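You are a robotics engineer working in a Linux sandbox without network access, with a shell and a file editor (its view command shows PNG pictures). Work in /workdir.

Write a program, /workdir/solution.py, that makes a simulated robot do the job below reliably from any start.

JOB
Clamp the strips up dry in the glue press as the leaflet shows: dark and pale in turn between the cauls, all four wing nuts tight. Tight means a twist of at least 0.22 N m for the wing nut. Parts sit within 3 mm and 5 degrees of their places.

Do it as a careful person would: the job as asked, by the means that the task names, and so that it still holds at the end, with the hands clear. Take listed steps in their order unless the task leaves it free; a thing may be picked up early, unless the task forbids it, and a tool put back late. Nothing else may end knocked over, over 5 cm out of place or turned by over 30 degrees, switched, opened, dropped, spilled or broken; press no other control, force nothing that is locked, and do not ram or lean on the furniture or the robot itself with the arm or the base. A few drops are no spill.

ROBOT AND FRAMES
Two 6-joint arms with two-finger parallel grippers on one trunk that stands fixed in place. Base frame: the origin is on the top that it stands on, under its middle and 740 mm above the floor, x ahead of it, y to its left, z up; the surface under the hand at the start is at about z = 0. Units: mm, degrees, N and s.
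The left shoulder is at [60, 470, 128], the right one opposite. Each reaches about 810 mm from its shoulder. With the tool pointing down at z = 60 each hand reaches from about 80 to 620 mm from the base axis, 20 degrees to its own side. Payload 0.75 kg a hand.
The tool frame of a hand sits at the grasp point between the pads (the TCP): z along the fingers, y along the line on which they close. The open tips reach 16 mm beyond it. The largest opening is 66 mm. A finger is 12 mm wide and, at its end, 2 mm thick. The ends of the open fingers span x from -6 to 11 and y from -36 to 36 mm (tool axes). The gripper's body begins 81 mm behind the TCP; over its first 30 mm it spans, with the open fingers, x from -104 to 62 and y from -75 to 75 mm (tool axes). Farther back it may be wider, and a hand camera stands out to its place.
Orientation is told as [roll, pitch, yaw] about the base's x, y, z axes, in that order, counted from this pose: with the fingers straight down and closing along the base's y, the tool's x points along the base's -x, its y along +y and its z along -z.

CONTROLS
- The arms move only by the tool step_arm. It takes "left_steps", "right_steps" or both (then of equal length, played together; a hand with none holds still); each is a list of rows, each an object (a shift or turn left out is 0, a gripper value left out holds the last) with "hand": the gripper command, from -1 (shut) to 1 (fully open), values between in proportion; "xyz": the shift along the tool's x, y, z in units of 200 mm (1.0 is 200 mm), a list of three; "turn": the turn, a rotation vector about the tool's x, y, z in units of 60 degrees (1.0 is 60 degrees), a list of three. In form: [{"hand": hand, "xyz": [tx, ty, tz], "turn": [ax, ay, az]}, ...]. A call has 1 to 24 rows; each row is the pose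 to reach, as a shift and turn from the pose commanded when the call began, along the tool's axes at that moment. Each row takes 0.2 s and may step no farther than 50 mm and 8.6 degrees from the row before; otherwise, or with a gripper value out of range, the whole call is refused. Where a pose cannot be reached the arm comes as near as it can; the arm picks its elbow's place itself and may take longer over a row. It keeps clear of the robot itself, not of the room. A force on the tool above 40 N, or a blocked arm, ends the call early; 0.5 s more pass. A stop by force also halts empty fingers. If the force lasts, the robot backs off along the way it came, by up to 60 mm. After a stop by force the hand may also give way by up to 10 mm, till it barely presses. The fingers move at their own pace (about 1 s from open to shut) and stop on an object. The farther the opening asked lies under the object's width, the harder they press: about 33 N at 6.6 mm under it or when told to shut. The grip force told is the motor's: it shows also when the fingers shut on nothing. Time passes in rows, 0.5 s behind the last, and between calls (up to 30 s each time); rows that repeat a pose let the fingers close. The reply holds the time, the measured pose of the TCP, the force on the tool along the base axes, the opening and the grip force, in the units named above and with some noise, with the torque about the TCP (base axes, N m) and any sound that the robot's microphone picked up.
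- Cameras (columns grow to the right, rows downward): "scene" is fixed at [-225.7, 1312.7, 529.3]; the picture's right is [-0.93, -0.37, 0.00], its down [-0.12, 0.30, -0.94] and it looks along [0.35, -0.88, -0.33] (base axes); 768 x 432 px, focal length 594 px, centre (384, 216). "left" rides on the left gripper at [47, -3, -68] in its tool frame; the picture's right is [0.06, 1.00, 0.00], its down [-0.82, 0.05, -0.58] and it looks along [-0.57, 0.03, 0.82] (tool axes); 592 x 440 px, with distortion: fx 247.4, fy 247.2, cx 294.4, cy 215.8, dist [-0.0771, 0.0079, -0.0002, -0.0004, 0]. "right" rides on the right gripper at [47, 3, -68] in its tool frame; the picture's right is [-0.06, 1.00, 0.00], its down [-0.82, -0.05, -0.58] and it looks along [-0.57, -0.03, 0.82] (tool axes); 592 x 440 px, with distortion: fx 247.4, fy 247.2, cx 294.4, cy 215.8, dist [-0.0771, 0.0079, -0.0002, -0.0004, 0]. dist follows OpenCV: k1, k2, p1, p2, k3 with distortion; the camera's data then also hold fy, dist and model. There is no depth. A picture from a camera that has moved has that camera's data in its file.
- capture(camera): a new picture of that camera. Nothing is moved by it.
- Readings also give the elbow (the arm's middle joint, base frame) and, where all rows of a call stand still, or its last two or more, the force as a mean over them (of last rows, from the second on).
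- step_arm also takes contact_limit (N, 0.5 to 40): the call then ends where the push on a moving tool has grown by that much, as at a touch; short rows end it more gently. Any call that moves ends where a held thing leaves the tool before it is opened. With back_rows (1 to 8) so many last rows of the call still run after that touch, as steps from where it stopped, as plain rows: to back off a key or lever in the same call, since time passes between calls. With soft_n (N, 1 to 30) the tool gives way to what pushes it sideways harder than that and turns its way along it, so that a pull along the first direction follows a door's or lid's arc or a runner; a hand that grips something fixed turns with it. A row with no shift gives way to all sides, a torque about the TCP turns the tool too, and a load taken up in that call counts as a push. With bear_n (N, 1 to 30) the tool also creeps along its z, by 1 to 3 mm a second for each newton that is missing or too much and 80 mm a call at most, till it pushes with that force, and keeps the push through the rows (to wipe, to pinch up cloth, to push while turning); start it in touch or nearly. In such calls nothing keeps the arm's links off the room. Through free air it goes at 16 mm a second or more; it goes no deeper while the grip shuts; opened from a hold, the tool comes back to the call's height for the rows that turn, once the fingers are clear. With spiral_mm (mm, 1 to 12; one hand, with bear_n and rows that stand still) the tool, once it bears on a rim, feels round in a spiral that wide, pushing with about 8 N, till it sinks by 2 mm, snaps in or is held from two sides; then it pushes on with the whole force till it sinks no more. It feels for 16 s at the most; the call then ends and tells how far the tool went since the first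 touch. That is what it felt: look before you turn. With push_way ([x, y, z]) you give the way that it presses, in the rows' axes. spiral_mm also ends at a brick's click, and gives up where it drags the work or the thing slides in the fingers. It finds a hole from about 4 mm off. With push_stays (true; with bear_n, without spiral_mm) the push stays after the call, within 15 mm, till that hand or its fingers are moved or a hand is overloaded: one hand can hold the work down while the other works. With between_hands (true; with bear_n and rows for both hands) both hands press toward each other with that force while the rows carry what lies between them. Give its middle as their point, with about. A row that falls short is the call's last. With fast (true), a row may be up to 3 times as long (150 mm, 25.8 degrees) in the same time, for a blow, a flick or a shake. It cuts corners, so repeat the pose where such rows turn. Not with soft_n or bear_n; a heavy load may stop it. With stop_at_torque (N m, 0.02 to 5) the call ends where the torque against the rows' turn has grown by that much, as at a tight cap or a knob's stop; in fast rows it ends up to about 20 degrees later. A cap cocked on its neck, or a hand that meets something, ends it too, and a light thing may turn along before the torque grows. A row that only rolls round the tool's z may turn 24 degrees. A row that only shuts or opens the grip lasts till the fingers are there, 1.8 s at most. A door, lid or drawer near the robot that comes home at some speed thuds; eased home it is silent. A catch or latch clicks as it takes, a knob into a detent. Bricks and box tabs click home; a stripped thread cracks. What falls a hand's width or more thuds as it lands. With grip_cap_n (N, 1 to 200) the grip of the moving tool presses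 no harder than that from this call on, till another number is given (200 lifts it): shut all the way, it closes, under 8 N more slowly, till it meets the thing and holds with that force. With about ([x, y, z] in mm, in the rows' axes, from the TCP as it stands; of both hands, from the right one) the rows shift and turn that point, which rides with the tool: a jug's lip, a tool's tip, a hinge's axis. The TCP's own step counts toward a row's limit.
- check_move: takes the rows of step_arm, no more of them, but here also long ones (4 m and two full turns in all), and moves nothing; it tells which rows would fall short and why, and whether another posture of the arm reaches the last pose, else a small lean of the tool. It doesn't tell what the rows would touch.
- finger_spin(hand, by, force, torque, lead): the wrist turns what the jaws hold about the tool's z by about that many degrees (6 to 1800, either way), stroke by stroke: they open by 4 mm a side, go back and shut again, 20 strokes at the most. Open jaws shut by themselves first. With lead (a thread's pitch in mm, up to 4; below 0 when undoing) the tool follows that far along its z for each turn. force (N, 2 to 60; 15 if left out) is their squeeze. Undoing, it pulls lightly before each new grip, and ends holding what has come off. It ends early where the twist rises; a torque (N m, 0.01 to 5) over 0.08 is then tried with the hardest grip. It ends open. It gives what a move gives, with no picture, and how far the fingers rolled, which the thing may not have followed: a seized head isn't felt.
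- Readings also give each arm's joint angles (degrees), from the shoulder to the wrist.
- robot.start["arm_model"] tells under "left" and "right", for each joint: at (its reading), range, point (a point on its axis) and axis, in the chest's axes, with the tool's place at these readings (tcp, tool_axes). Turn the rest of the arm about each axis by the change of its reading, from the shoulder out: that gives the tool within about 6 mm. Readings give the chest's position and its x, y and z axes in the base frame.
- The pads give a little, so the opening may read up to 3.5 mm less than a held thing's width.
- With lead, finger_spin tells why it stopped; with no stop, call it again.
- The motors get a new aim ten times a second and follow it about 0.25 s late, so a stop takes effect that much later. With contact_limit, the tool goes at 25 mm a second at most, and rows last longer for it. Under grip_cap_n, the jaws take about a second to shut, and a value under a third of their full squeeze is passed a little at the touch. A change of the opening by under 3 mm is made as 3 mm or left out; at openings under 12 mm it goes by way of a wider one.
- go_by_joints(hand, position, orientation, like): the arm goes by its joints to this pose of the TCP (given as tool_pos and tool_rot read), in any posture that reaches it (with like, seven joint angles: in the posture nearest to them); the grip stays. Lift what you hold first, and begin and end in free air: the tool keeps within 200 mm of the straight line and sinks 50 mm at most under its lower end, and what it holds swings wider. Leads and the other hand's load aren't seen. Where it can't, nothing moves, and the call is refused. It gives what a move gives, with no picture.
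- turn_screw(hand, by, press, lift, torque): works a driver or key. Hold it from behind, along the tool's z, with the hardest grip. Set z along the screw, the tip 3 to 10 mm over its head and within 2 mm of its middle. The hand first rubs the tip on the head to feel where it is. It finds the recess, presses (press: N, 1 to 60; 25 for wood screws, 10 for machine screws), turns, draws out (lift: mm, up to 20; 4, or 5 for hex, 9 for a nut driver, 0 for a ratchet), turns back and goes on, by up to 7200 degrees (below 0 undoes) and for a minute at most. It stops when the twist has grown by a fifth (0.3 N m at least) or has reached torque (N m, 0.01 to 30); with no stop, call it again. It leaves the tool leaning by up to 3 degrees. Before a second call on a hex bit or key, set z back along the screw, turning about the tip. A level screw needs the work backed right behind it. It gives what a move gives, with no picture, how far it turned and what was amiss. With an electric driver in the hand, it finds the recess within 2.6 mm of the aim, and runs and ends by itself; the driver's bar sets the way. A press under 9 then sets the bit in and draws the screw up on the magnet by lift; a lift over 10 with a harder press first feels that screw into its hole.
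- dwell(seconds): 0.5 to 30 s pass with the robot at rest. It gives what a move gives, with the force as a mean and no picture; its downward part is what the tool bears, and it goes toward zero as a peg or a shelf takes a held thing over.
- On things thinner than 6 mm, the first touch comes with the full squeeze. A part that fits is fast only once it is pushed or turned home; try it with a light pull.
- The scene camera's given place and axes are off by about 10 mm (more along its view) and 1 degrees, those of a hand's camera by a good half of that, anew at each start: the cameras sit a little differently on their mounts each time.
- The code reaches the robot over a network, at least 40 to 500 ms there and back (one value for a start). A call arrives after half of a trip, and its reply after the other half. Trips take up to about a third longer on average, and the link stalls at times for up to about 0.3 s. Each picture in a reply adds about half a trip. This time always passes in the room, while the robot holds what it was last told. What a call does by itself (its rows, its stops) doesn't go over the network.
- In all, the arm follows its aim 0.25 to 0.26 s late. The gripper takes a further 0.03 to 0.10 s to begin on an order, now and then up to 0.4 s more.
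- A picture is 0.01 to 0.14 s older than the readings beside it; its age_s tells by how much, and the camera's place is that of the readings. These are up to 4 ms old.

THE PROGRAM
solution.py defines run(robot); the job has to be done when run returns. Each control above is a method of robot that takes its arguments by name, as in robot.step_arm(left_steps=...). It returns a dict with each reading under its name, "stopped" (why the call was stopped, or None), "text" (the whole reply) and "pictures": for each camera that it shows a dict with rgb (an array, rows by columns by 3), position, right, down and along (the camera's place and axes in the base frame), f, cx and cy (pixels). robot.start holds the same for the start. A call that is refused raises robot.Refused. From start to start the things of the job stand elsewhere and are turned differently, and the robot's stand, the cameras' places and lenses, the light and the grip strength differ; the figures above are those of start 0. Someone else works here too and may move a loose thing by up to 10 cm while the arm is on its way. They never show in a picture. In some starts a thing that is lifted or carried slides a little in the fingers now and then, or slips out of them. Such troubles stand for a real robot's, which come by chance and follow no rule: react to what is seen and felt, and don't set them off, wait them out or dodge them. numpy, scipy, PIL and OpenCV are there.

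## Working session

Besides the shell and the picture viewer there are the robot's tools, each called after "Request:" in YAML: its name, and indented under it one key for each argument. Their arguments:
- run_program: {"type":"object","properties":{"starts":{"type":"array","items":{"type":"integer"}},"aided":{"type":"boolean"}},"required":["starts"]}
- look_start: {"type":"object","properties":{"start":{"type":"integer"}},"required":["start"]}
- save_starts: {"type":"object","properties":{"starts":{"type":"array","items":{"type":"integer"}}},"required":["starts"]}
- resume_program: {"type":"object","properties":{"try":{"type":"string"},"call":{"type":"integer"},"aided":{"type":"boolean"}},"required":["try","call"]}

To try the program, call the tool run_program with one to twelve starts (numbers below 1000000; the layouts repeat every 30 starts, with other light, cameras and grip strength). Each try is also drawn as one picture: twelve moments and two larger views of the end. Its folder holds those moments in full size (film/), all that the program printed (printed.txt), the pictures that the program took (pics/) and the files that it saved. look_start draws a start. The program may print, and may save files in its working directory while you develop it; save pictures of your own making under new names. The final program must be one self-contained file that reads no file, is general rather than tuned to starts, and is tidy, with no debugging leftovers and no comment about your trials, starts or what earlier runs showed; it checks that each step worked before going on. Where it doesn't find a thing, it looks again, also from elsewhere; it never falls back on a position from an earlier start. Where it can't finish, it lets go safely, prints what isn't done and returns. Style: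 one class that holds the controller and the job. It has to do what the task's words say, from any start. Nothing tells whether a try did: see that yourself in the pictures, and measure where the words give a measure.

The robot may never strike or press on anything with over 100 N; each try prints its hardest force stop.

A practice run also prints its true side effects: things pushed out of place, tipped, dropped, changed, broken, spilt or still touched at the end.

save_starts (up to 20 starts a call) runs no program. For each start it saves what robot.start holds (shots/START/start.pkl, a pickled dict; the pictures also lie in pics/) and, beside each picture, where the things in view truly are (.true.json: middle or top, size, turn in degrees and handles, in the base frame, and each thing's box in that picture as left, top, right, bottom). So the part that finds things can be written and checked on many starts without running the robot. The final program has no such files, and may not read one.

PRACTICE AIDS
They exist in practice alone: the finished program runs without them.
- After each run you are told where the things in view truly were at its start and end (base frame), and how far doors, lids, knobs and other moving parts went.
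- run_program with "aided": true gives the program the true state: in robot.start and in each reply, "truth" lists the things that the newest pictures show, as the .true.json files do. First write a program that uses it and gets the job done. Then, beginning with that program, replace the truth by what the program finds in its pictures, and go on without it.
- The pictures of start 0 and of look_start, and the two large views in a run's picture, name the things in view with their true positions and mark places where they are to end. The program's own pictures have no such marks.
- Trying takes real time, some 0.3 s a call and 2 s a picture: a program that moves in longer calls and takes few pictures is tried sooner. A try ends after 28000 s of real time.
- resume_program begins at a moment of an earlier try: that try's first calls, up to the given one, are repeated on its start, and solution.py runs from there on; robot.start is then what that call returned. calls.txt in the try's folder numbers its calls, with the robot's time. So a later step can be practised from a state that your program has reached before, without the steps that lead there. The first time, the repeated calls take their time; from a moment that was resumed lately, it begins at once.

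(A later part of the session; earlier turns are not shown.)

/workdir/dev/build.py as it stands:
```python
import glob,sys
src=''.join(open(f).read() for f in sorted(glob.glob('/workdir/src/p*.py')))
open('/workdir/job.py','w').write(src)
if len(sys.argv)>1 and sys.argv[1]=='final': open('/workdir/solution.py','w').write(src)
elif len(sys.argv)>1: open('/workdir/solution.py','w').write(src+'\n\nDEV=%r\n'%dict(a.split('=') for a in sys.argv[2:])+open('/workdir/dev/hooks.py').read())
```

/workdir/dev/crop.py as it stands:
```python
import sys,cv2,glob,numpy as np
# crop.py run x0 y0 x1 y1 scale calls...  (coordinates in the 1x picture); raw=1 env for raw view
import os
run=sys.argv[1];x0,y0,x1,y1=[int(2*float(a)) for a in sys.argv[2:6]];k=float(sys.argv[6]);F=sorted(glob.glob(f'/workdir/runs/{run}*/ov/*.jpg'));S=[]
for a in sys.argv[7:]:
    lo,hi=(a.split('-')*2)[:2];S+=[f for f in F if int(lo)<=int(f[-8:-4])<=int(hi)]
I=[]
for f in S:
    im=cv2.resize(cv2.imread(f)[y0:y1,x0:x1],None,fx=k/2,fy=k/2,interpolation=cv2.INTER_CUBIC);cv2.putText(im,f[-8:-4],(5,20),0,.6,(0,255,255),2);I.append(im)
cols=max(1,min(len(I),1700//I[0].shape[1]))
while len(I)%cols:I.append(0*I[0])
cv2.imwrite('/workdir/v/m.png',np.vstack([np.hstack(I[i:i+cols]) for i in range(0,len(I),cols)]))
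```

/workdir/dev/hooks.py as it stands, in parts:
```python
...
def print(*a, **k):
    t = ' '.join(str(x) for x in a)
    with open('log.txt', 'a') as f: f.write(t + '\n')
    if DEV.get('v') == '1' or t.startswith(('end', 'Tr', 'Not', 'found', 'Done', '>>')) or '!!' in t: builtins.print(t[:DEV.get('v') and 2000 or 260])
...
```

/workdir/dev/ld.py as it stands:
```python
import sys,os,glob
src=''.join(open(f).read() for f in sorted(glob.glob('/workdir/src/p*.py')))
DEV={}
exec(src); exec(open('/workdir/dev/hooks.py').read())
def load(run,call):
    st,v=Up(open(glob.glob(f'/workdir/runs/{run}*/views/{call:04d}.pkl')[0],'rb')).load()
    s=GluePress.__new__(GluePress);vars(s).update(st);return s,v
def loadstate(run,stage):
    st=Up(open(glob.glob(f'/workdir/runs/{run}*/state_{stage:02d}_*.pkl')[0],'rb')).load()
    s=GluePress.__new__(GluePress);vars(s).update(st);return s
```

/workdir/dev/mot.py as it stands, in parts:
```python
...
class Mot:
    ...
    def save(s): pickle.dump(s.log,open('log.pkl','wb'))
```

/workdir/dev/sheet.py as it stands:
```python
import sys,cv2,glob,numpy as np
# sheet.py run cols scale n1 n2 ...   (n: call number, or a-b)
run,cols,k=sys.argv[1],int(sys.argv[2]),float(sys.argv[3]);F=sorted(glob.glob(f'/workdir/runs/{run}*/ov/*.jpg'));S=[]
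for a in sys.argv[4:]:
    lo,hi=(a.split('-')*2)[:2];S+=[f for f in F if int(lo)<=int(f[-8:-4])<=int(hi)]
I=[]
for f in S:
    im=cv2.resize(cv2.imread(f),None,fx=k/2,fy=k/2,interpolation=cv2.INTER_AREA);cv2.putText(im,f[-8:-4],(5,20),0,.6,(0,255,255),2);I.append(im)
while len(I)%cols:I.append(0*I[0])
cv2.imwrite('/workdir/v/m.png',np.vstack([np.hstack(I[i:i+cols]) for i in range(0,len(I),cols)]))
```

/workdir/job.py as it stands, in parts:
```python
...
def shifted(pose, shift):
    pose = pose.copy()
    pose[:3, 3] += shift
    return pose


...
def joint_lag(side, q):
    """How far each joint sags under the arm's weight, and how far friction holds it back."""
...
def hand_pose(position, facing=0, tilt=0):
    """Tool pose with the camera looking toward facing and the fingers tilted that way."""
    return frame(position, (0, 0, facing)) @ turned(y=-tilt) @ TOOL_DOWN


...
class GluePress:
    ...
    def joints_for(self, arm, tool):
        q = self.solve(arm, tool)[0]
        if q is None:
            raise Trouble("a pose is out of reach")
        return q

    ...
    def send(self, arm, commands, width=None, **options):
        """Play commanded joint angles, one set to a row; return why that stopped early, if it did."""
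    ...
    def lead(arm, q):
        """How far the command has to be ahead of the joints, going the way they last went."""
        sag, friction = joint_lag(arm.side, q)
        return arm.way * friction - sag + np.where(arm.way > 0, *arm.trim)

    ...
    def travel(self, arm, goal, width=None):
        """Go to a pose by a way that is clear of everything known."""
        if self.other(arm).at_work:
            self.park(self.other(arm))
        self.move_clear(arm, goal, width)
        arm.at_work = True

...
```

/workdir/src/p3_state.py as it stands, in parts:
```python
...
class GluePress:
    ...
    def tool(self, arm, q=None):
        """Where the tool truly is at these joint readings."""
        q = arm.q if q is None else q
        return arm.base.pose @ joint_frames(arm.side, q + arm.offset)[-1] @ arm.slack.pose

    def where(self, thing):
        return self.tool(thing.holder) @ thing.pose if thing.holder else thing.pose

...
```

View /workdir/v/m.png

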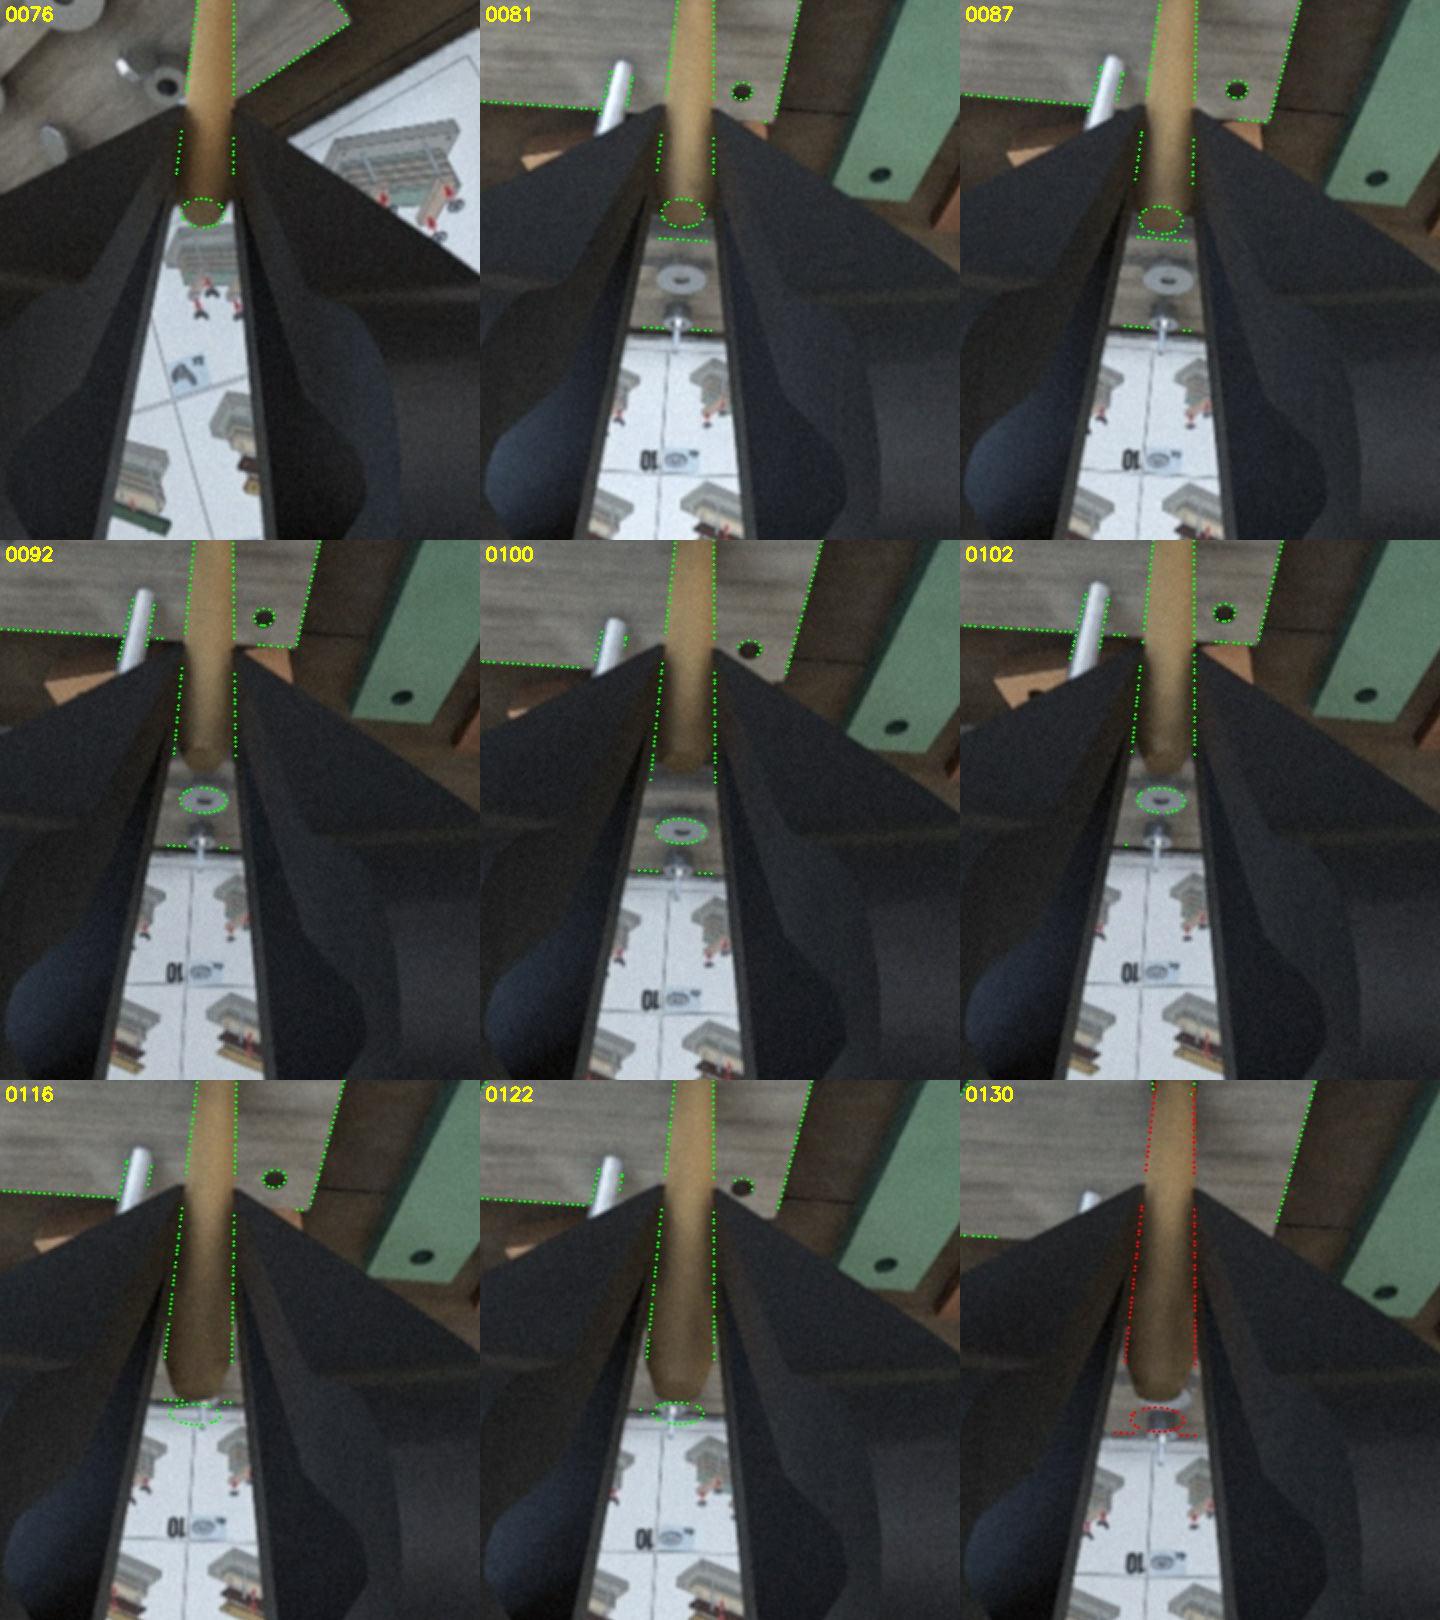

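```bash
cd /workdir/dev; python3 crop.py 023_start3 230 20 370 160 4 78 81 87 89 92 100; grep -E "^(8[0-9]) " ../runs/023_start3/moves.txt | head -3; awk '$1>=80 && $1<=87 {print $1, "q",$17,$18,$19,$20,$21,$22,"want",$11,$12,$13,$14,$15,$16,"err",$35,$36,$37}' ../runs/023_start3/moves.txt
```

```text
80.000 q 62.057 16.050 88.056 -8.338 71.254 66.648 want 62.086 16.088 87.803 -8.325 71.360 66.530 err -0.168 0.859 -1.019
82.000 q 62.186 16.276 88.056 -8.351 71.035 66.712 want 62.140 16.296 88.265 -8.413 70.728 66.666 err -0.480 -0.194 1.175
83.000 q 62.185 16.364 88.234 -8.370 70.534 66.654 want 62.141 16.296 88.265 -8.413 70.729 66.666 err -0.055 -0.983 -0.337
84.000 q 62.256 16.339 88.514 -8.680 70.682 66.663 want 62.142 16.296 88.265 -8.413 70.729 66.666 err -0.464 0.822 -1.528
85.000 q 62.244 16.220 88.290 -8.632 70.704 66.586 want 62.142 16.296 88.265 -8.413 70.729 66.666 err -0.057 -0.079 0.563
86.000 q 61.820 16.202 89.312 -8.639 68.297 67.185 want 62.148 17.077 90.069 -8.539 68.170 67.045 err 4.124 -1.533 10.918
```

View /workdir/v/m.png

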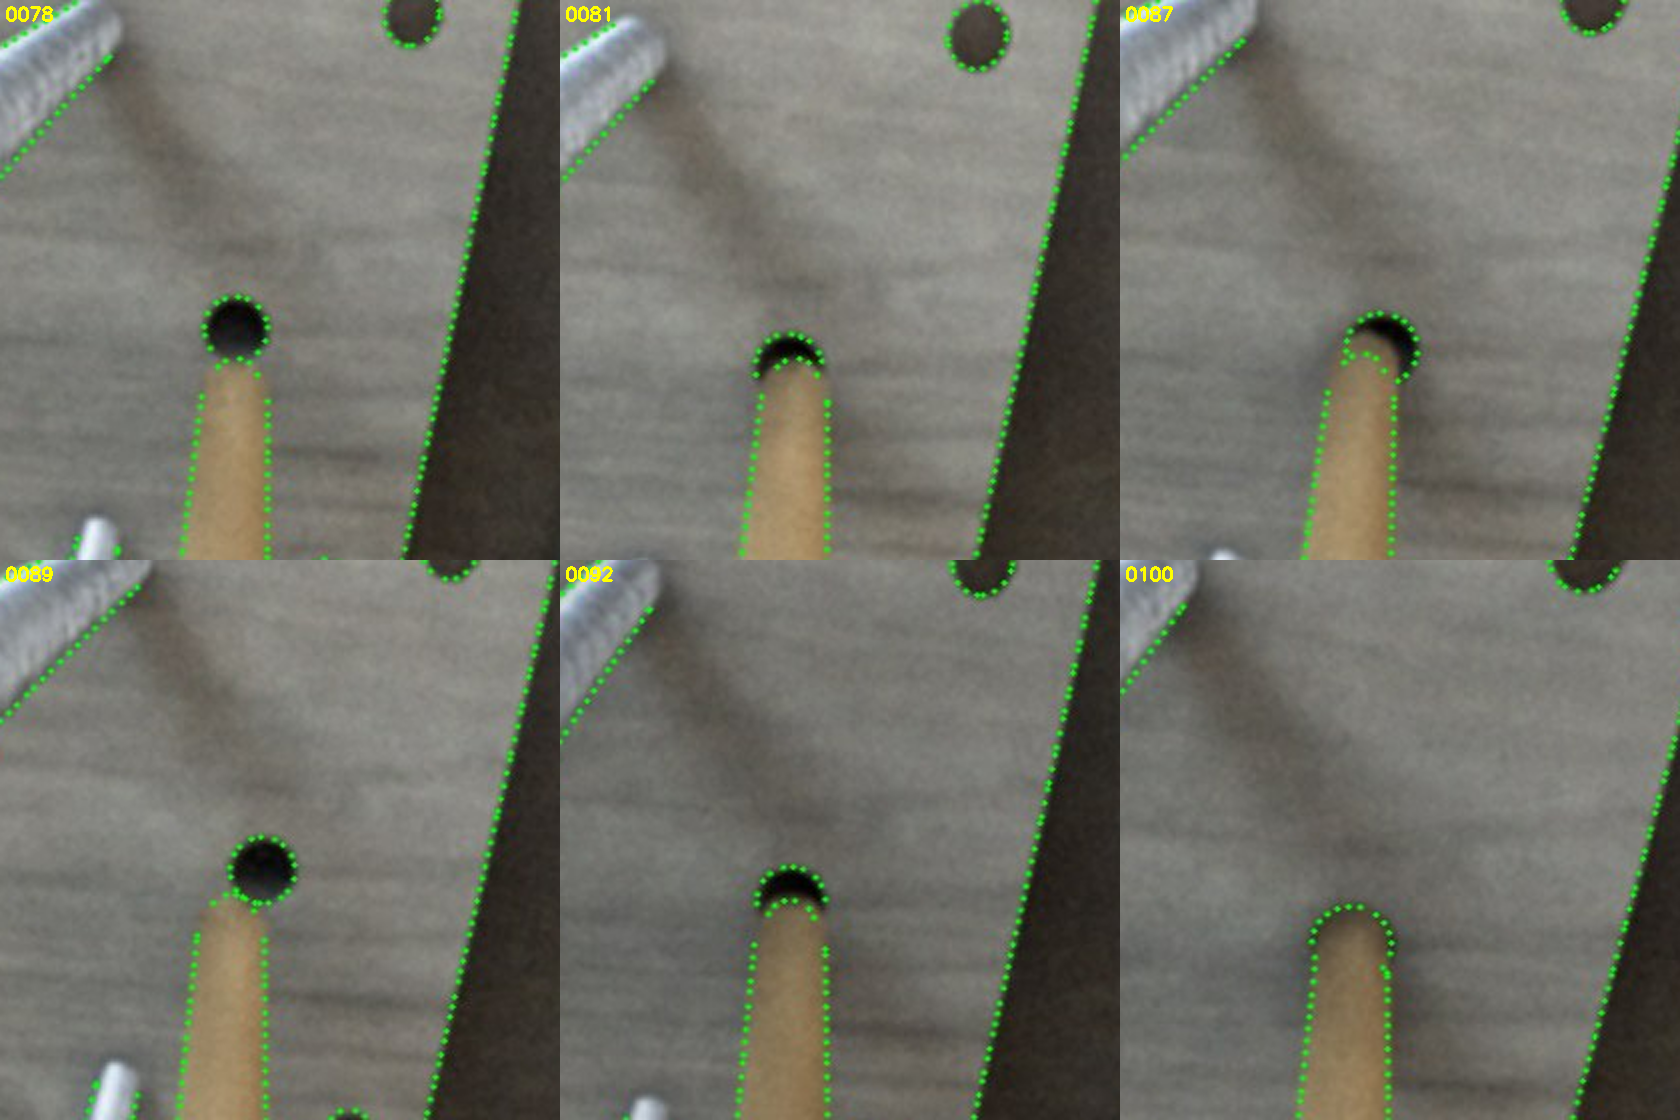

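```bash
cd /workdir/dev; cat > m1.py <<'EOF'
import numpy as np,sys
np.set_printoptions(precision=2,suppress=True,linewidth=200)
from ld import *
for run in ('023_start1','023_start2','023_start3','014_start0'):
    M=np.loadtxt(f'../runs/{run}/moves.txt')
    for side in (1,-1):
        m=M[(M[:,1]==side)&(M[:,3]==1)]
        if len(m)<10: continue
        q0,want,q,c,way=(m[:,4+6*k:10+6*k] for k in range(5))
        sag=np.array([joint_lag(side,x)[0] for x in q]);fr=np.array([joint_lag(side,x)[1] for x in q])
        e=c-q+sag
        print(run,side,len(m))
        for j in range(6):
            big=np.abs(q-q0)[:,j]>0.5
            u,d=big&(way[:,j]>0),big&(way[:,j]<0)
            print(f'  j{j+1} up {e[u,j].mean():5.2f}±{e[u,j].std():.2f} dn {e[d,j].mean():5.2f}±{e[d,j].std():.2f} model fr {fr[:,j].mean():.2f}  small-move err rms {np.sqrt(((want-q)[~big,j]**2).mean()):.2f} big {np.sqrt(((want-q)[big,j]**2).mean()):.2f}')
EOF
python3 m1.py; awk '$1>=77 && $1<=88 {printf "%d  j1 want %.2f cmd %.2f got %.2f way %d | j2 %.2f %.2f %.2f %d | j3 %.2f %.2f %.2f %d | j5 %.2f %.2f %.2f %d\n", $1,$11,$23,$17,$29,$12,$24,$18,$30,$13,$25,$19,$31,$15,$27,$21,$33}' ../runs/023_start3/moves.txt
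```

```text
77  j1 want 62.13 cmd 62.36 got 62.03 way 1 | j2 15.51 15.26 15.71 1 | j3 86.19 85.66 85.77 1 | j5 73.53 73.57 73.90 -1
79  j1 want 62.08 cmd 62.37 got 62.06 way 1 | j2 16.09 15.71 16.09 1 | j3 87.80 87.53 87.62 1 | j5 71.36 71.17 71.30 -1
80  j1 want 62.09 cmd 62.39 got 62.06 way 1 | j2 16.09 15.71 16.05 1 | j3 87.80 87.64 88.06 1 | j5 71.36 71.32 71.25 1
82  j1 want 62.14 cmd 62.46 got 62.19 way 1 | j2 16.30 15.94 16.28 1 | j3 88.27 87.95 88.06 1 | j5 70.73 70.61 71.03 -1
83  j1 want 62.14 cmd 62.43 got 62.19 way 1 | j2 16.30 15.96 16.36 1 | j3 88.27 88.08 88.23 1 | j5 70.73 70.42 70.53 -1
84  j1 want 62.14 cmd 62.41 got 62.26 way 1 | j2 16.30 14.80 16.34 -1 | j3 88.27 88.09 88.51 1 | j5 70.73 70.72 70.68 1
85  j1 want 62.14 cmd 61.96 got 62.24 way -1 | j2 16.30 14.78 16.22 -1 | j3 88.27 87.13 88.29 -1 | j5 70.73 70.75 70.70 1
86  j1 want 62.15 cmd 61.91 got 61.82 way -1 | j2 17.08 16.70 16.20 1 | j3 90.07 89.75 89.31 1 | j5 68.17 68.00 68.30 -1
88  j1 want 61.81 cmd 61.57 got 61.70 way -1 | j2 15.29 13.83 15.61 -1 | j3 86.67 85.50 86.49 -1 | j5 71.81 71.84 72.04 1/workdir/dev/m1.py:16: RuntimeWarning: Mean of empty slice.
  print(f'  j{j+1} up {e[u,j].mean():5.2f}±{e[u,j].std():.2f} dn {e[d,j].mean():5.2f}±{e[d,j].std():.2f} model fr {fr[:,j].mean():.2f}  small-move err rms {np.sqrt(((want-q)[~big,j]**2).mean()):.2f} big {np.sqrt(((want-q)[big,j]**2).mean()):.2f}')
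numpy/_core/_methods.py:144: RuntimeWarning: invalid value encountered in scalar divide
  ret = ret.dtype.type(ret / rcount)
numpy/_core/_methods.py:222: RuntimeWarning: Degrees of freedom <= 0 for slice
  ret = _var(a, axis=axis, dtype=dtype, out=out, ddof=ddof,
numpy/_core/_methods.py:180: RuntimeWarning: invalid value encountered in divide
  arrmean = um.true_divide(arrmean, div, out=arrmean,
numpy/_core/_methods.py:214: RuntimeWarning: invalid value encountered in scalar divide
  ret = ret.dtype.type(ret / rcount)
```

```bash
cd /workdir/dev; rm -f log.txt; echo "print=__import__('builtins').print" >> ld.py; python3 m1.py 2>/dev/null; cat ../runs/023_start3/calls.txt | sed -n '76,90p' | cut -c1-200
```

```text
023_start1 1 65
  j1 up  0.28±0.09 dn -0.20±0.11 model fr 0.20  small-move err rms 0.06 big 0.12
  j2 up  0.66±0.20 dn -0.61±0.25 model fr 0.57  small-move err rms 0.16 big 0.17
  j3 up  0.60±0.31 dn -0.33±0.36 model fr 0.49  small-move err rms 0.21 big 0.35
  j4 up  0.06±0.10 dn -0.10±0.15 model fr 0.13  small-move err rms 0.15 big 0.15
  j5 up  0.01±0.25 dn -0.02±0.29 model fr 0.10  small-move err rms 0.22 big 0.28
  j6 up  0.27±0.19 dn -0.25±0.18 model fr 0.30  small-move err rms 0.15 big 0.21
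023_start1 -1 92
  j1 up  0.27±0.21 dn -0.14±0.22 model fr 0.20  small-move err rms 0.08 big 0.21
  j2 up  0.52±0.20 dn -0.47±0.21 model fr 0.54  small-move err rms 0.16 big 0.16
  j3 up  0.69±0.45 dn  0.09±0.42 model fr 0.49  small-move err rms 0.17 big 0.35
  j4 up  0.06±0.26 dn -0.06±0.50 model fr 0.13  small-move err rms 0.15 big 0.24
  j5 up  0.07±0.25 dn  0.09±0.27 model fr 0.10  small-move err rms 0.18 big 0.25
  j6 up  0.29±0.27 dn -0.18±0.33 model fr 0.30  small-move err rms 0.16 big 0.31
023_start2 1 117
  j1 up  0.24±0.09 dn -0.47±0.19 model fr 0.20  small-move err rms 0.06 big 0.22
  j2 up  0.28±0.31 dn -0.82±0.42 model fr 0.62  small-move err rms 0.15 big 0.28
  j3 up  0.19±0.36 dn -0.47±0.46 model fr 0.50  small-move err rms 0.21 big 0.45
  j4 up  0.16±0.18 dn -0.01±0.24 model fr 0.13  small-move err rms 0.18 big 0.22
  j5 up  0.42±0.36 dn  0.40±0.30 model fr 0.11  small-move err rms 0.24 big 0.42
  j6 up  0.16±0.27 dn -0.37±0.29 model fr 0.30  small-move err rms 0.19 big 0.28
023_start2 -1 104
  j1 up  0.26±0.13 dn -0.26±0.11 model fr 0.20  small-move err rms 0.09 big 0.14
  j2 up  0.27±0.30 dn -0.74±0.34 model fr 0.50  small-move err rms 0.13 big 0.23
  j3 up  0.45±0.22 dn -0.53±0.43 model fr 0.47  small-move err rms 0.19 big 0.28
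  j4 up  0.04±0.27 dn -0.25±0.37 model fr 0.13  small-move err rms 0.12 big 0.31
  j5 up  0.59±0.28 dn  0.35±0.21 model fr 0.09  small-move err rms 0.27 big 0.30
  j6 up  0.41±0.25 dn -0.12±0.35 model fr 0.30  small-move err rms 0.16 big 0.35
023_start3 1 59
  j1 up  0.24±0.13 dn -0.17±0.14 model fr 0.20  small-move err rms 0.13 big 0.14
  j2 up  0.65±0.31 dn -0.61±0.31 model fr 0.54  small-move err rms 0.26 big 0.22
  j3 up  0.63±0.27 dn -0.21±0.33 model fr 0.49  small-move err rms 0.22 big 0.35
  j4 up  0.20±0.23 dn -0.11±0.19 model fr 0.13  small-move err rms 0.18 big 0.20
  j5 up -0.01±0.16 dn -0.00±0.28 model fr 0.09  small-move err rms 0.18 big 0.29
  j6 up  0.26±0.24 dn -0.24±0.19 model fr 0.30  small-move err rms 0.19 big 0.23
023_start3 -1 15
  j1 up  0.30±0.10 dn -0.26±0.19 model fr 0.20  small-move err rms nan big 0.20
  j2 up  0.57±0.09 dn -0.35±0.20 model fr 0.44  small-move err rms 0.37 big 0.14
  j3 up  0.55±0.25 dn -0.33±0.17 model fr 0.50  small-move err rms nan big 0.23
  j4 up  0.07±0.17 dn -0.08±0.16 model fr 0.13  small-move err rms 0.25 big 0.19
  j5 up  0.15±0.15 dn  0.07±0.31 model fr 0.10  small-move err rms 0.08 big 0.26
  j6 up  0.36±0.08 dn -0.33±0.21 model fr 0.30  small-move err rms nan big 0.17
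014_start0 1 33
  j1 up  0.11±0.12 dn -0.10±0.12 model fr 0.20  small-move err rms 0.06 big 0.16
  j2 up  0.24±0.13 dn -0.70±0.40 model fr 0.53  small-move err rms 0.17 big 0.28
  j3 up  0.40±0.22 dn -0.27±0.23 model fr 0.47  small-move err rms 0.20 big 0.27
  j4 up  0.03±0.10 dn   nan±nan model fr 0.13  small-move err rms 0.13 big 0.14
  j5 up  0.24±0.24 dn  0.14±0.18 model fr 0.09  small-move err rms 0.20 big 0.28
  j6 up  0.30±0.11 dn -0.14±0.15 model fr 0.30  small-move err rms 0.15 big 0.22
014_start0 -1 67
  j1 up  0.16±0.10 dn -0.13±0.27 model fr 0.20  small-move err rms 0.10 big 0.21
  j2 up  0.54±0.19 dn -0.45±0.28 model fr 0.54  small-move err rms 0.13 big 0.22
  j3 up  0.57±0.29 dn -0.56±0.34 model fr 0.47  small-move err rms 0.13 big 0.34
  j4 up  0.08±0.16 dn -0.07±0.20 model fr 0.13  small-move err rms 0.13 big 0.21
  j5 up  0.23±0.25 dn -0.03±0.20 model fr 0.09  small-move err rms 0.20 big 0.24
  j6 up  0.18±0.24 dn -0.29±0.31 model fr 0.30  small-move err rms 0.13 big 0.31
76 175.2 s capture
77 180.7 s step_arm
78 180.9 s capture
79 183.3 s step_arm
80 184.8 s step_arm
81 185.1 s capture
82 187.0 s step_arm
83 188.6 s step_arm
84 190.2 s step_arm
85 191.7 s step_arm
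86 194.6 s step_arm
87 194.8 s capture
88 198.0 s step_arm
89 198.2 s capture
90 200.6 s step_arm
```

```bash
cd /workdir/runs; grep -E "pin top|sunk|stage|plank|short" 023_start1/log.txt | head -40; echo; grep -E "pin top|sunk|stage|plank|short|plan |batten" 023_start2/log.txt | cut -c1-170| head -120
```

```text
== stage 1 survey [] call 0 wall 0 cpu 1
== stage 2 persist ['set_pin', (0, 88)] call 67 wall 86 cpu 26
sunk [11.31] [  0.24  -0.17 -11.34]
pin top [ -0.33  88.22 108.54]
== stage 3 persist ['set_pin', (0, -88)] call 94 wall 111 cpu 29
sunk [11.55] [  0.45   0.03 -11.54]
pin top [ -0.3   88.37 108.55]
pin top [  0.17 -87.98 108.57]
== stage 4 persist ['stack', 'green caul', 28.0] call 124 wall 137 cpu 34
sunk [15.51 15.46] [ -1.31   0.51 -15.49]
short -0.8257911573400776
pin top [  0.15  88.3  108.47]
pin top [  3.   -87.23 108.47]
plank [-0.09 -0.12 -0.  ] 0.05493377434262807
== stage 5 persist ['stack', 'dark strip', 40.0] call 154 wall 167 cpu 40
sunk [13.61 12.78] [ -0.74   0.31 -13.19]
short 2.1091661537255035
pin top [ -0.09  91.24 108.42]
pin top [  2.46 -85.38 108.45]
plank [-0.22 -0.1  -0.  ] 0.0730392656126424
== stage 6 persist ['stack', 'pale strip', 50.0] call 183 wall 195 cpu 45
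sunk [16.2   1.36] [ 0.29 -1.19 -8.8 ]
sunk [0.89 1.63] [ 5.3  -1.37 -1.26]
sunk [1.13 1.47] [ 4.07 -2.77 -1.3 ]
sunk [17.29  1.59] [ 0.57  0.94 -9.46]
sunk [0.97 1.31] [ 2.57 -2.05 -1.14]
sunk [1.1 1.4] [ 4.47 -2.65 -1.25]
end: stage 6 call 282 pics 83 wall 292 cpu 61

== stage 1 survey [] call 0 wall 0 cpu 1
[('press', 287.0, -103.0, 0), ('rack', 495.0, -147.0, 0), ('pale strip', 372.0, -360.0, 0), ('pale strip', 362.0, -470.0, 13), ('green caul', 326.0, 74.0, 177), ('green c
== stage 2 persist ['set_pin', (0, 88)] call 69 wall 83 cpu 26
   [69] plan guide pin: left cost 1.5 gap 30.0 fall 0.0 open 26 | at [493.  -6.  97.] lean 30 q6 0 str 560 -> at [286. -12. 100.] lean 30 q6 4 str 455 (0.2s)
sunk [11.89] [  0.26  -0.05 -11.93]
pin top [ -0.25  88.25 108.55]
== stage 3 persist ['set_pin', (0, -88)] call 99 wall 109 cpu 30
   [99] plan guide pin: right cost 0.4 gap 19.2 fall 0.0 open 26 | at [ 499. -285.   97.] lean 0 q6 -5 str 509 -> at [ 291. -190.  100.] lean 0 q6 37 str 404 (0.5s)
sunk [12.61] [ -0.43   0.46 -12.62]
pin top [ -0.32  88.03 108.55]
pin top [ -0.07 -88.17 108.56]
== stage 4 persist ['stack', 'green caul', 28.0] call 123 wall 130 cpu 34
   [123] plan green caul: left cost 5.0 gap 4.8 fall 8 open 55 | at [343.  73.  19.] lean 25 q6 75 str 443 -> at [ 287. -119.   47.] lean 25 q6 -34 str 561 (2.3s)
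sunk [10.54  9.69] [ -2.    -0.46 -10.11]
short 2.2436105798310635
pin top [ -0.53  88.49 108.52]
pin top [ -0.48 -88.15 108.54]
plank [-0.37 -0.54 -0.7 ] 0.7827404770241886
== stage 5 persist ['stack', 'dark strip', 40.0] call 158 wall 165 cpu 42
   [158] plan dark strip: left cost 4.5 gap 4.8 fall 4 open 55 | at [354. 149.  19.] lean 25 q6 77 str 388 -> at [ 287. -119.   59.] lean 25 q6 -33 str 563 (1.4s)
sunk [11.09 11.31] [  0.14   0.75 -11.2 ]
short 0.3032625713606407
pin top [ -0.54  88.49 108.52]
pin top [  2.76 -86.32 108.47]
plank [0.5 0.2 1.7] 0.15080803849509547
== stage 6 persist ['stack', 'pale strip', 50.0] call 191 wall 193 cpu 48
   [191] plan pale strip: right cost 0.9 gap 4.8 fall 0 open 55 | at [ 375. -359.   17.] lean 0 q6 21 str 350 -> at [287. -98.  67.] lean 0 q6 -30 str 459 (0.3s)
sunk [10.74 11.07] [ -0.03  -0.52 -10.91]
short 0.664707259140684
pin top [  0.45  85.88 108.49]
pin top [  2.75 -90.4  108.51]
plank [-1.28 -0.76 -0.03] 0.6166282088582575
== stage 7 persist ['stack', 'dark strip', 60.0] call 222 wall 221 cpu 53
   [222] plan dark strip: left cost 3.9 gap 4.8 fall 12 open 55 | at [351. 225.  19.] lean 20 q6 63 str 337 -> at [ 287. -101.   79.] lean 20 q6 -31 str 568 (0.6s)
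sunk [10.32 11.35] [  0.49   1.19 -10.84]
short 3.2345100524037917
pin top [ -0.01  88.05 108.5 ]
pin top [  2.64 -88.52 108.49]
plank [-0.09 -0.01 -0.  ] 0.047074086920597884
== stage 8 persist ['stack', 'pale strip', 70.0] call 256 wall 253 cpu 59
   [256] plan pale strip: right cost 0.9 gap 4.8 fall 0.0 open 55 | at [ 365. -468.   17.] lean 0 q6 -11 str 322 -> at [287. -98.  87.] lean 0 q6 -30 str 466 (0.3s)
sunk [8.97 9.77] [ 0.69 -0.74 -9.37]
short 2.128595985256297
pin top [  1.05  87.65 108.48]
pin top [  1.98 -88.71 108.47]
plank [-0.87 -0.82 -0.14] 0.2676563792632706
== stage 9 persist ['stack', 'dark strip', 80.0] call 286 wall 280 cpu 63
   [286] plan dark strip: left cost 3.1 gap 4.8 fall 0.0 open 55 | at [347. 321.  19.] lean 20 q6 59 str 278 -> at [ 287. -101.   99.] lean 20 q6 -31 str 573 (0.2s)
sunk [8.59 9.89] [ 0.85  1.5  -9.24]
short 2.5535722929321736
pin top [  0.73  88.49 108.47]
pin top [  2.32 -87.99 108.45]
plank [ 0.07 -1.26  4.96] 1.605267475410358
== stage 10 persist ['stack', 'pale strip', 90.0] call 318 wall 310 cpu 68
   [318] plan pale strip: right cost 2.0 gap 4.8 fall 0.0 open 55 | at [ 291. -607.   19.] lean 20 q6 -39 str 224 -> at [ 287. -102.  109.] lean 20 q6 -43 str 414 (0.4s)
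sunk [13.95 13.55] [  0.21  -1.46 -13.75]
short 0.5814975254783832
pin top [  0.27  86.51 108.47]
pin top [  0.9  -89.82 108.48]
plank [ 1.62  0.14 -0.16] 0.3697024522571622
== stage 11 persist ['stack', 'green caul', 100.0] call 344 wall 337 cpu 73
   [344] plan green caul: right cost 1.4 gap 4.8 fall 0.0 open 55 | at [ 316. -287.   17.] lean 20 q6 23 str 385 -> at [287. -94. 117.] lean 20 q6 -25 str 531 (0.5s)
sunk [8.29 8.59] [-0.48  1.16 -8.44]
short 1.1650093169427294
pin top [  0.28  86.56 108.44]
pin top [  0.93 -89.84 108.38]
plank [-0.85 -0.54  0.1 ] 0.2483089780563121
== stage 12 persist ['lay_batten', 64] call 370 wall 362 cpu 79
   [370] plan cross batten: none (1.6s)
   [370] plan cross batten: right cost 2.3 gap 4.8 fall 4 open 39 | at [ 394. -189.   17.] lean 10 q6 121 str 427 -> at [294. -38. 129.] lean 10 q6 60 str 547 (0.4s)
   [373] see cross batten: ok 0.85 n235 twist [-0.38  0.32  0.03 -0.03  0.01  0.07]
   [375] see cross batten: ok 0.84 n265 twist [-0.02 -0.01  0.02 -0.06 -0.    0.03]
   [381] see cross batten held: ok 0.82*/0.82/0.82 n272 twist [-0.75  0.04  0.1  -0.39 -0.82 -0.16]
   [384] see cross batten held: ok 0.75*/0.75/0.75 n272 twist [ 0.04  0.07 -0.09 -0.01 -0.06  0.05]
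   [387] see cross batten held: ok 0.72*/0.76/0.75 n272 twist [ 0.03  0.03 -0.04 -0.07 -0.02  0.02]
   [391] see cross batten held: ok 0.76*/0.79/0.79 n272 twist [ 0.    0.02 -0.01 -0.1  -0.03  0.02]
sunk [11.43 11.44] [  0.13  -0.09 -11.46]
short 3.3987467926464774
   [396] see cross batten: ok 0.83 n202 twist [-0.89 -0.28 -0.82 -0.63  0.36 -0.59]
batten [ 0.87  0.28 -0.81] 0.7624303989246644
== stage 13 persist ['lay_batten', -64] call 396 wall 389 cpu 86
   [396] plan cross batten: none (1.2s)
   [396] plan cross batten: right cost 3.3 gap 4.8 fall 4 open 39 | at [395. -65.  16.] lean 25 q6 120 str 470 -> at [ 295. -166.  128.] lean 25 q6 43 str 479 (1.0s)
   [396] plan cross batten: none (0.1s)
   [396] plan cross batten: right cost 5.7 gap 4.2 fall 8 open 39 | at [394. -58.  16.] lean 30 q6 113 str 463 -> at [ 314. -166.  128.] lean 30 q6 42 str 500 (1.3s)
   [396] plan cross batten: none (0.1s)
   [396] plan cross batten: right cost 4.2 gap 4.8 fall 4 open 39 | at [400. -62.  17.] lean 20 q6 127 str 489 -> at [ 312. -166.  129.] lean 20 q6 44 str 483 (0.9s)
   [396] plan cross batten: none (0.1s)
   [396] plan cross batten: right cost 3.0 gap 4.7 fall 8 open 39 | at [400. -59.  17.] lean 20 q6 127 str 491 -> at [ 294. -166.  129.] lean 20 q6 45 str 471 (0.7s)
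   [396] plan cross batten: none (0.1s)
   [396] plan cross batten: right cost 3.3 gap 4.8 fall 4 open 39 | at [402. -52.  16.] lean 25 q6 122 str 484 -> at [ 295. -166.  128.] lean 25 q6 43 str 479 (0.6s)
   [396] plan cross batten: none (0.1s)
   [396] plan cross batten: right cost 5.2 gap 4.8 fall 8 open 39 | at [402. -45.  16.] lean 30 q6 115 str 477 -> at [ 314. -166.  128.] lean 30 q6 42 str 500 (0.7s)
   [396] plan cross batten: none (0.1s)
   [396] plan cross batten: right cost 2.4 gap 4.8 fall 4 open 39 | at [402. -75.  17.] lean 10 q6 135 str 506 -> at [ 292. -166.  129.] lean 10 q6 49 str 453 (0.6s)
   [396] plan cross batten: none (0.1s)
   [396] plan cross batten: none (1.3s)
   [396] plan cross batten: none (1.2s)
   [396] plan cross batten: none (1.5s)
Trying again, as no way to take a cross batten.
   [397] plan cross batten: none (1.2s)
   [397] plan cross batten: right cost 3.3 gap 4.8 fall 4 open 39 | at [395. -65.  16.] lean 25 q6 120 str 470 -> at [ 295. -166.  128.] lean 25 q6 44 str 479 (1.1s)
   [397] plan cross batten: none (0.1s)
   [397] plan cross batten: right cost 5.7 gap 4.2 fall 8 open 39 | at [394. -58.  16.] lean 30 q6 113 str 463 -> at [ 314. -166.  128.] lean 30 q6 42 str 500 (1.3s)
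   [397] plan cross batten: none (0.1s)
   [397] plan cross batten: right cost 4.2 gap 4.8 fall 4 open 39 | at [400. -62.  17.] lean 20 q6 127 str 489 -> at [ 312. -166.  129.] lean 20 q6 44 str 483 (0.8s)
   [397] plan cross batten: none (0.1s)
   [397] plan cross batten: right cost 3.0 gap 4.7 fall 8 open 39 | at [400. -59.  17.] lean 20 q6 127 str 491 -> at [ 294. -166.  129.] lean 20 q6 45 str 471 (0.7s)
   [397] plan cross batten: none (0.1s)
   [397] plan cross batten: right cost 3.3 gap 4.8 fall 4 open 39 | at [402. -52.  16.] lean 25 q6 122 str 484 -> at [ 295. -166.  128.] lean 25 q6 44 str 479 (0.6s)
   [397] plan cross batten: none (0.1s)
   [397] plan cross batten: right cost 5.2 gap 4.8 fall 8 open 39 | at [402. -45.  16.] lean 30 q6 115 str 477 -> at [ 314. -166.  128.] lean 30 q6 42 str 500 (0.7s)
   [397] plan cross batten: none (0.1s)
   [397] plan cross batten: right cost 2.4 gap 4.8 fall 4 open 39 | at [402. -75.  17.] lean 10 q6 135 str 506 -> at [ 292. -166.  129.] lean 10 q6 49 str 453 (0.7s)
   [397] plan cross batten: none (0.1s)
   [397] plan cross batten: none (1.2s)
   [397] plan cross batten: none (1.1s)
   [397] plan cross batten: none (1.3s)
Trying again, as no way to take a cross batten.
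   [398] plan cross batten: none (1.1s)
```

```bash
cd /workdir/dev; python3 sheet.py 023_start1 3 1 183 218 226 237 239 262
```

```text
(no output)
```

View /workdir/v/m.png

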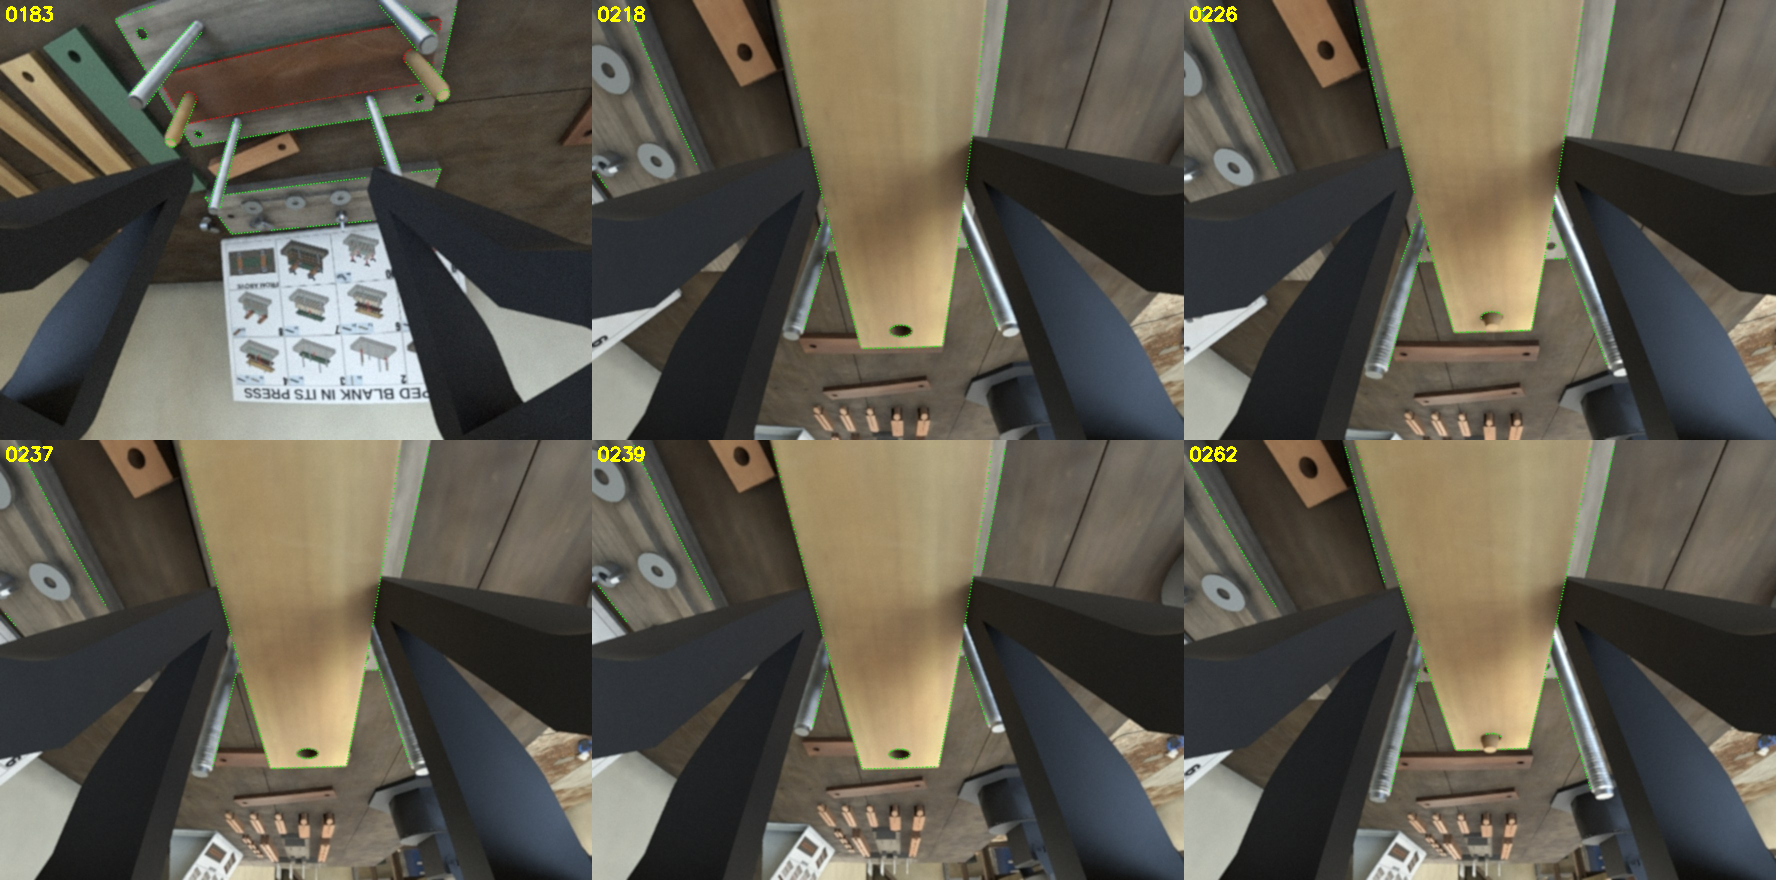

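```bash
cd /workdir/dev; cat > x5.py <<'EOF'
arm=s.arms[0]
home=hand_pose((296,60,190),-20,10)
s.travel(arm,home)
rng=np.random.default_rng(1);L=[]
E6=np.eye(6)[5]
for mode in (0,1,2,0,1,2):
    for k in range(12):
        goal=shifted(home,rng.normal(size=3)*1.5)
        q=s.joints_for(arm,goal);q0=arm.q
        arm.way=np.where(np.abs(q-q0)>0.05,np.sign(q-q0),arm.way);arm.trim*=0
        c=q+s.lead(arm,q);c0=arm.command
        rows=[(c+c0)/2,c]
        if mode==0: rows+=[c,c,c,c]
        if mode==1: rows+=[c+0.8*E6,c-0.8*E6,c,c]
        if mode==2: rows+=[c+1.5*E6,c-1.5*E6,c+1.5*E6,c-1.5*E6,c,c]
        s.send(arm,rows)
        L.append(np.r_[mode,q0,q,arm.q,c,arm.way,s.tool(arm)[:3,3]-goal[:3,3]])
L=np.array(L);np.save('wig.npy',L)
for m in (0,1,2):
    l=L[L[:,0]==m];e=l[:,13:19]-l[:,7:13]
    print('>> mode',m,'joint err mean',e.mean(0),'sd',e.std(0),'xyz sd',l[:,31:].std(0))
EOF
ls ../runs/023_start3/state*; python3 build.py dev resume=/workdir/runs/023_start3/state_01_65.pkl exp=/workdir/dev/x5.py
```

```text
../runs/023_start3/state_01_130.pkl
../runs/023_start3/state_01_65.pkl
```

Request:
resume_program:
  try: "023_start3"
  call: 65

```text
start 3: the program ran to its end; ended at 294 s after 74 calls; force stops 0; side effects: none; picture: runs/024_start3/film.png
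truly, at the start (base frame, mm): green caul middle [307.0, 190.0, 6.0], turned -2.0 degrees; dark strip middle [331.0, 254.0, 5.0], turned 1.0 degrees; pale strip middle [338.0, -260.0, 5.0], turned 0.0 degrees; dark strip middle [272.0, 341.0, 5.0], turned -173.0 degrees; pale strip middle [384.0, -321.0, 5.0], turned 178.0 degrees; dark strip middle [301.0, 524.0, 5.0], turned 173.0 degrees; pale strip middle [540.0, -426.0, 5.0], turned -21.0 degrees; green caul middle [331.0, -194.0, 6.0], turned -1.0 degrees; cross batten middle [392.0, 71.0, 8.0], turned -73.0 degrees; cross batten middle [379.0, -88.0, 8.0], turned -98.0 degrees; guide pin middle [498.0, 140.0, 54.0], turned -90.0 degrees; guide pin middle [498.0, -140.0, 54.0], turned -90.0 degrees; wide washer middle [470.0, 93.0, 28.0], turned -90.0 degrees; wide washer middle [470.0, 31.0, 28.0], turned -90.0 degrees; wide washer middle [470.0, -31.0, 28.0], turned -90.0 degrees; wide washer middle [470.0, -93.0, 28.0], turned -90.0 degrees
truly, at the end (base frame, mm): green caul middle [307.0, 190.0, 6.0], turned -2.0 degrees; dark strip middle [331.0, 254.0, 5.0], turned 1.0 degrees; pale strip middle [338.0, -260.0, 5.0], turned 0.0 degrees; dark strip middle [272.0, 341.0, 5.0], turned -173.0 degrees; pale strip middle [384.0, -321.0, 5.0], turned 178.0 degrees; dark strip middle [301.0, 524.0, 5.0], turned 173.0 degrees; pale strip middle [540.0, -426.0, 5.0], turned -21.0 degrees; green caul middle [331.0, -194.0, 6.0], turned -1.0 degrees; cross batten middle [392.0, 71.0, 8.0], turned -73.0 degrees; cross batten middle [379.0, -88.0, 8.0], turned -98.0 degrees; guide pin middle [498.0, 140.0, 54.0], turned -90.0 degrees; guide pin middle [498.0, -140.0, 54.0], turned -90.0 degrees; wide washer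 middle [470.0, 93.0, 28.0], turned -90.0 degrees; wide washer middle [470.0, 31.0, 28.0], turned -90.0 degrees; wide washer middle [470.0, -31.0, 28.0], turned -90.0 degrees; wide washer middle [470.0, -93.0, 28.0], turned -90.0 degrees
>> mode 0 joint err mean [ 0.12  0.03 -0.06 -0.22 -0.05  0.18] sd [0.15 0.13 0.18 0.14 0.14 0.18] xyz sd [0.88 0.65 0.89]
>> mode 1 joint err mean [ 0.06  0.03 -0.07 -0.06 -0.05 -0.03] sd [0.08 0.1  0.22 0.18 0.19 0.37] xyz sd [0.71 0.76 1.33]
>> mode 2 joint err mean [ 0.03  0.1  -0.15 -0.   -0.05 -0.19] sd [0.07 0.08 0.26 0.14 0.22 0.32] xyz sd [0.68 0.65 1.28]
end: stage 0 call 139 pics 0 wall 37 cpu 2
```

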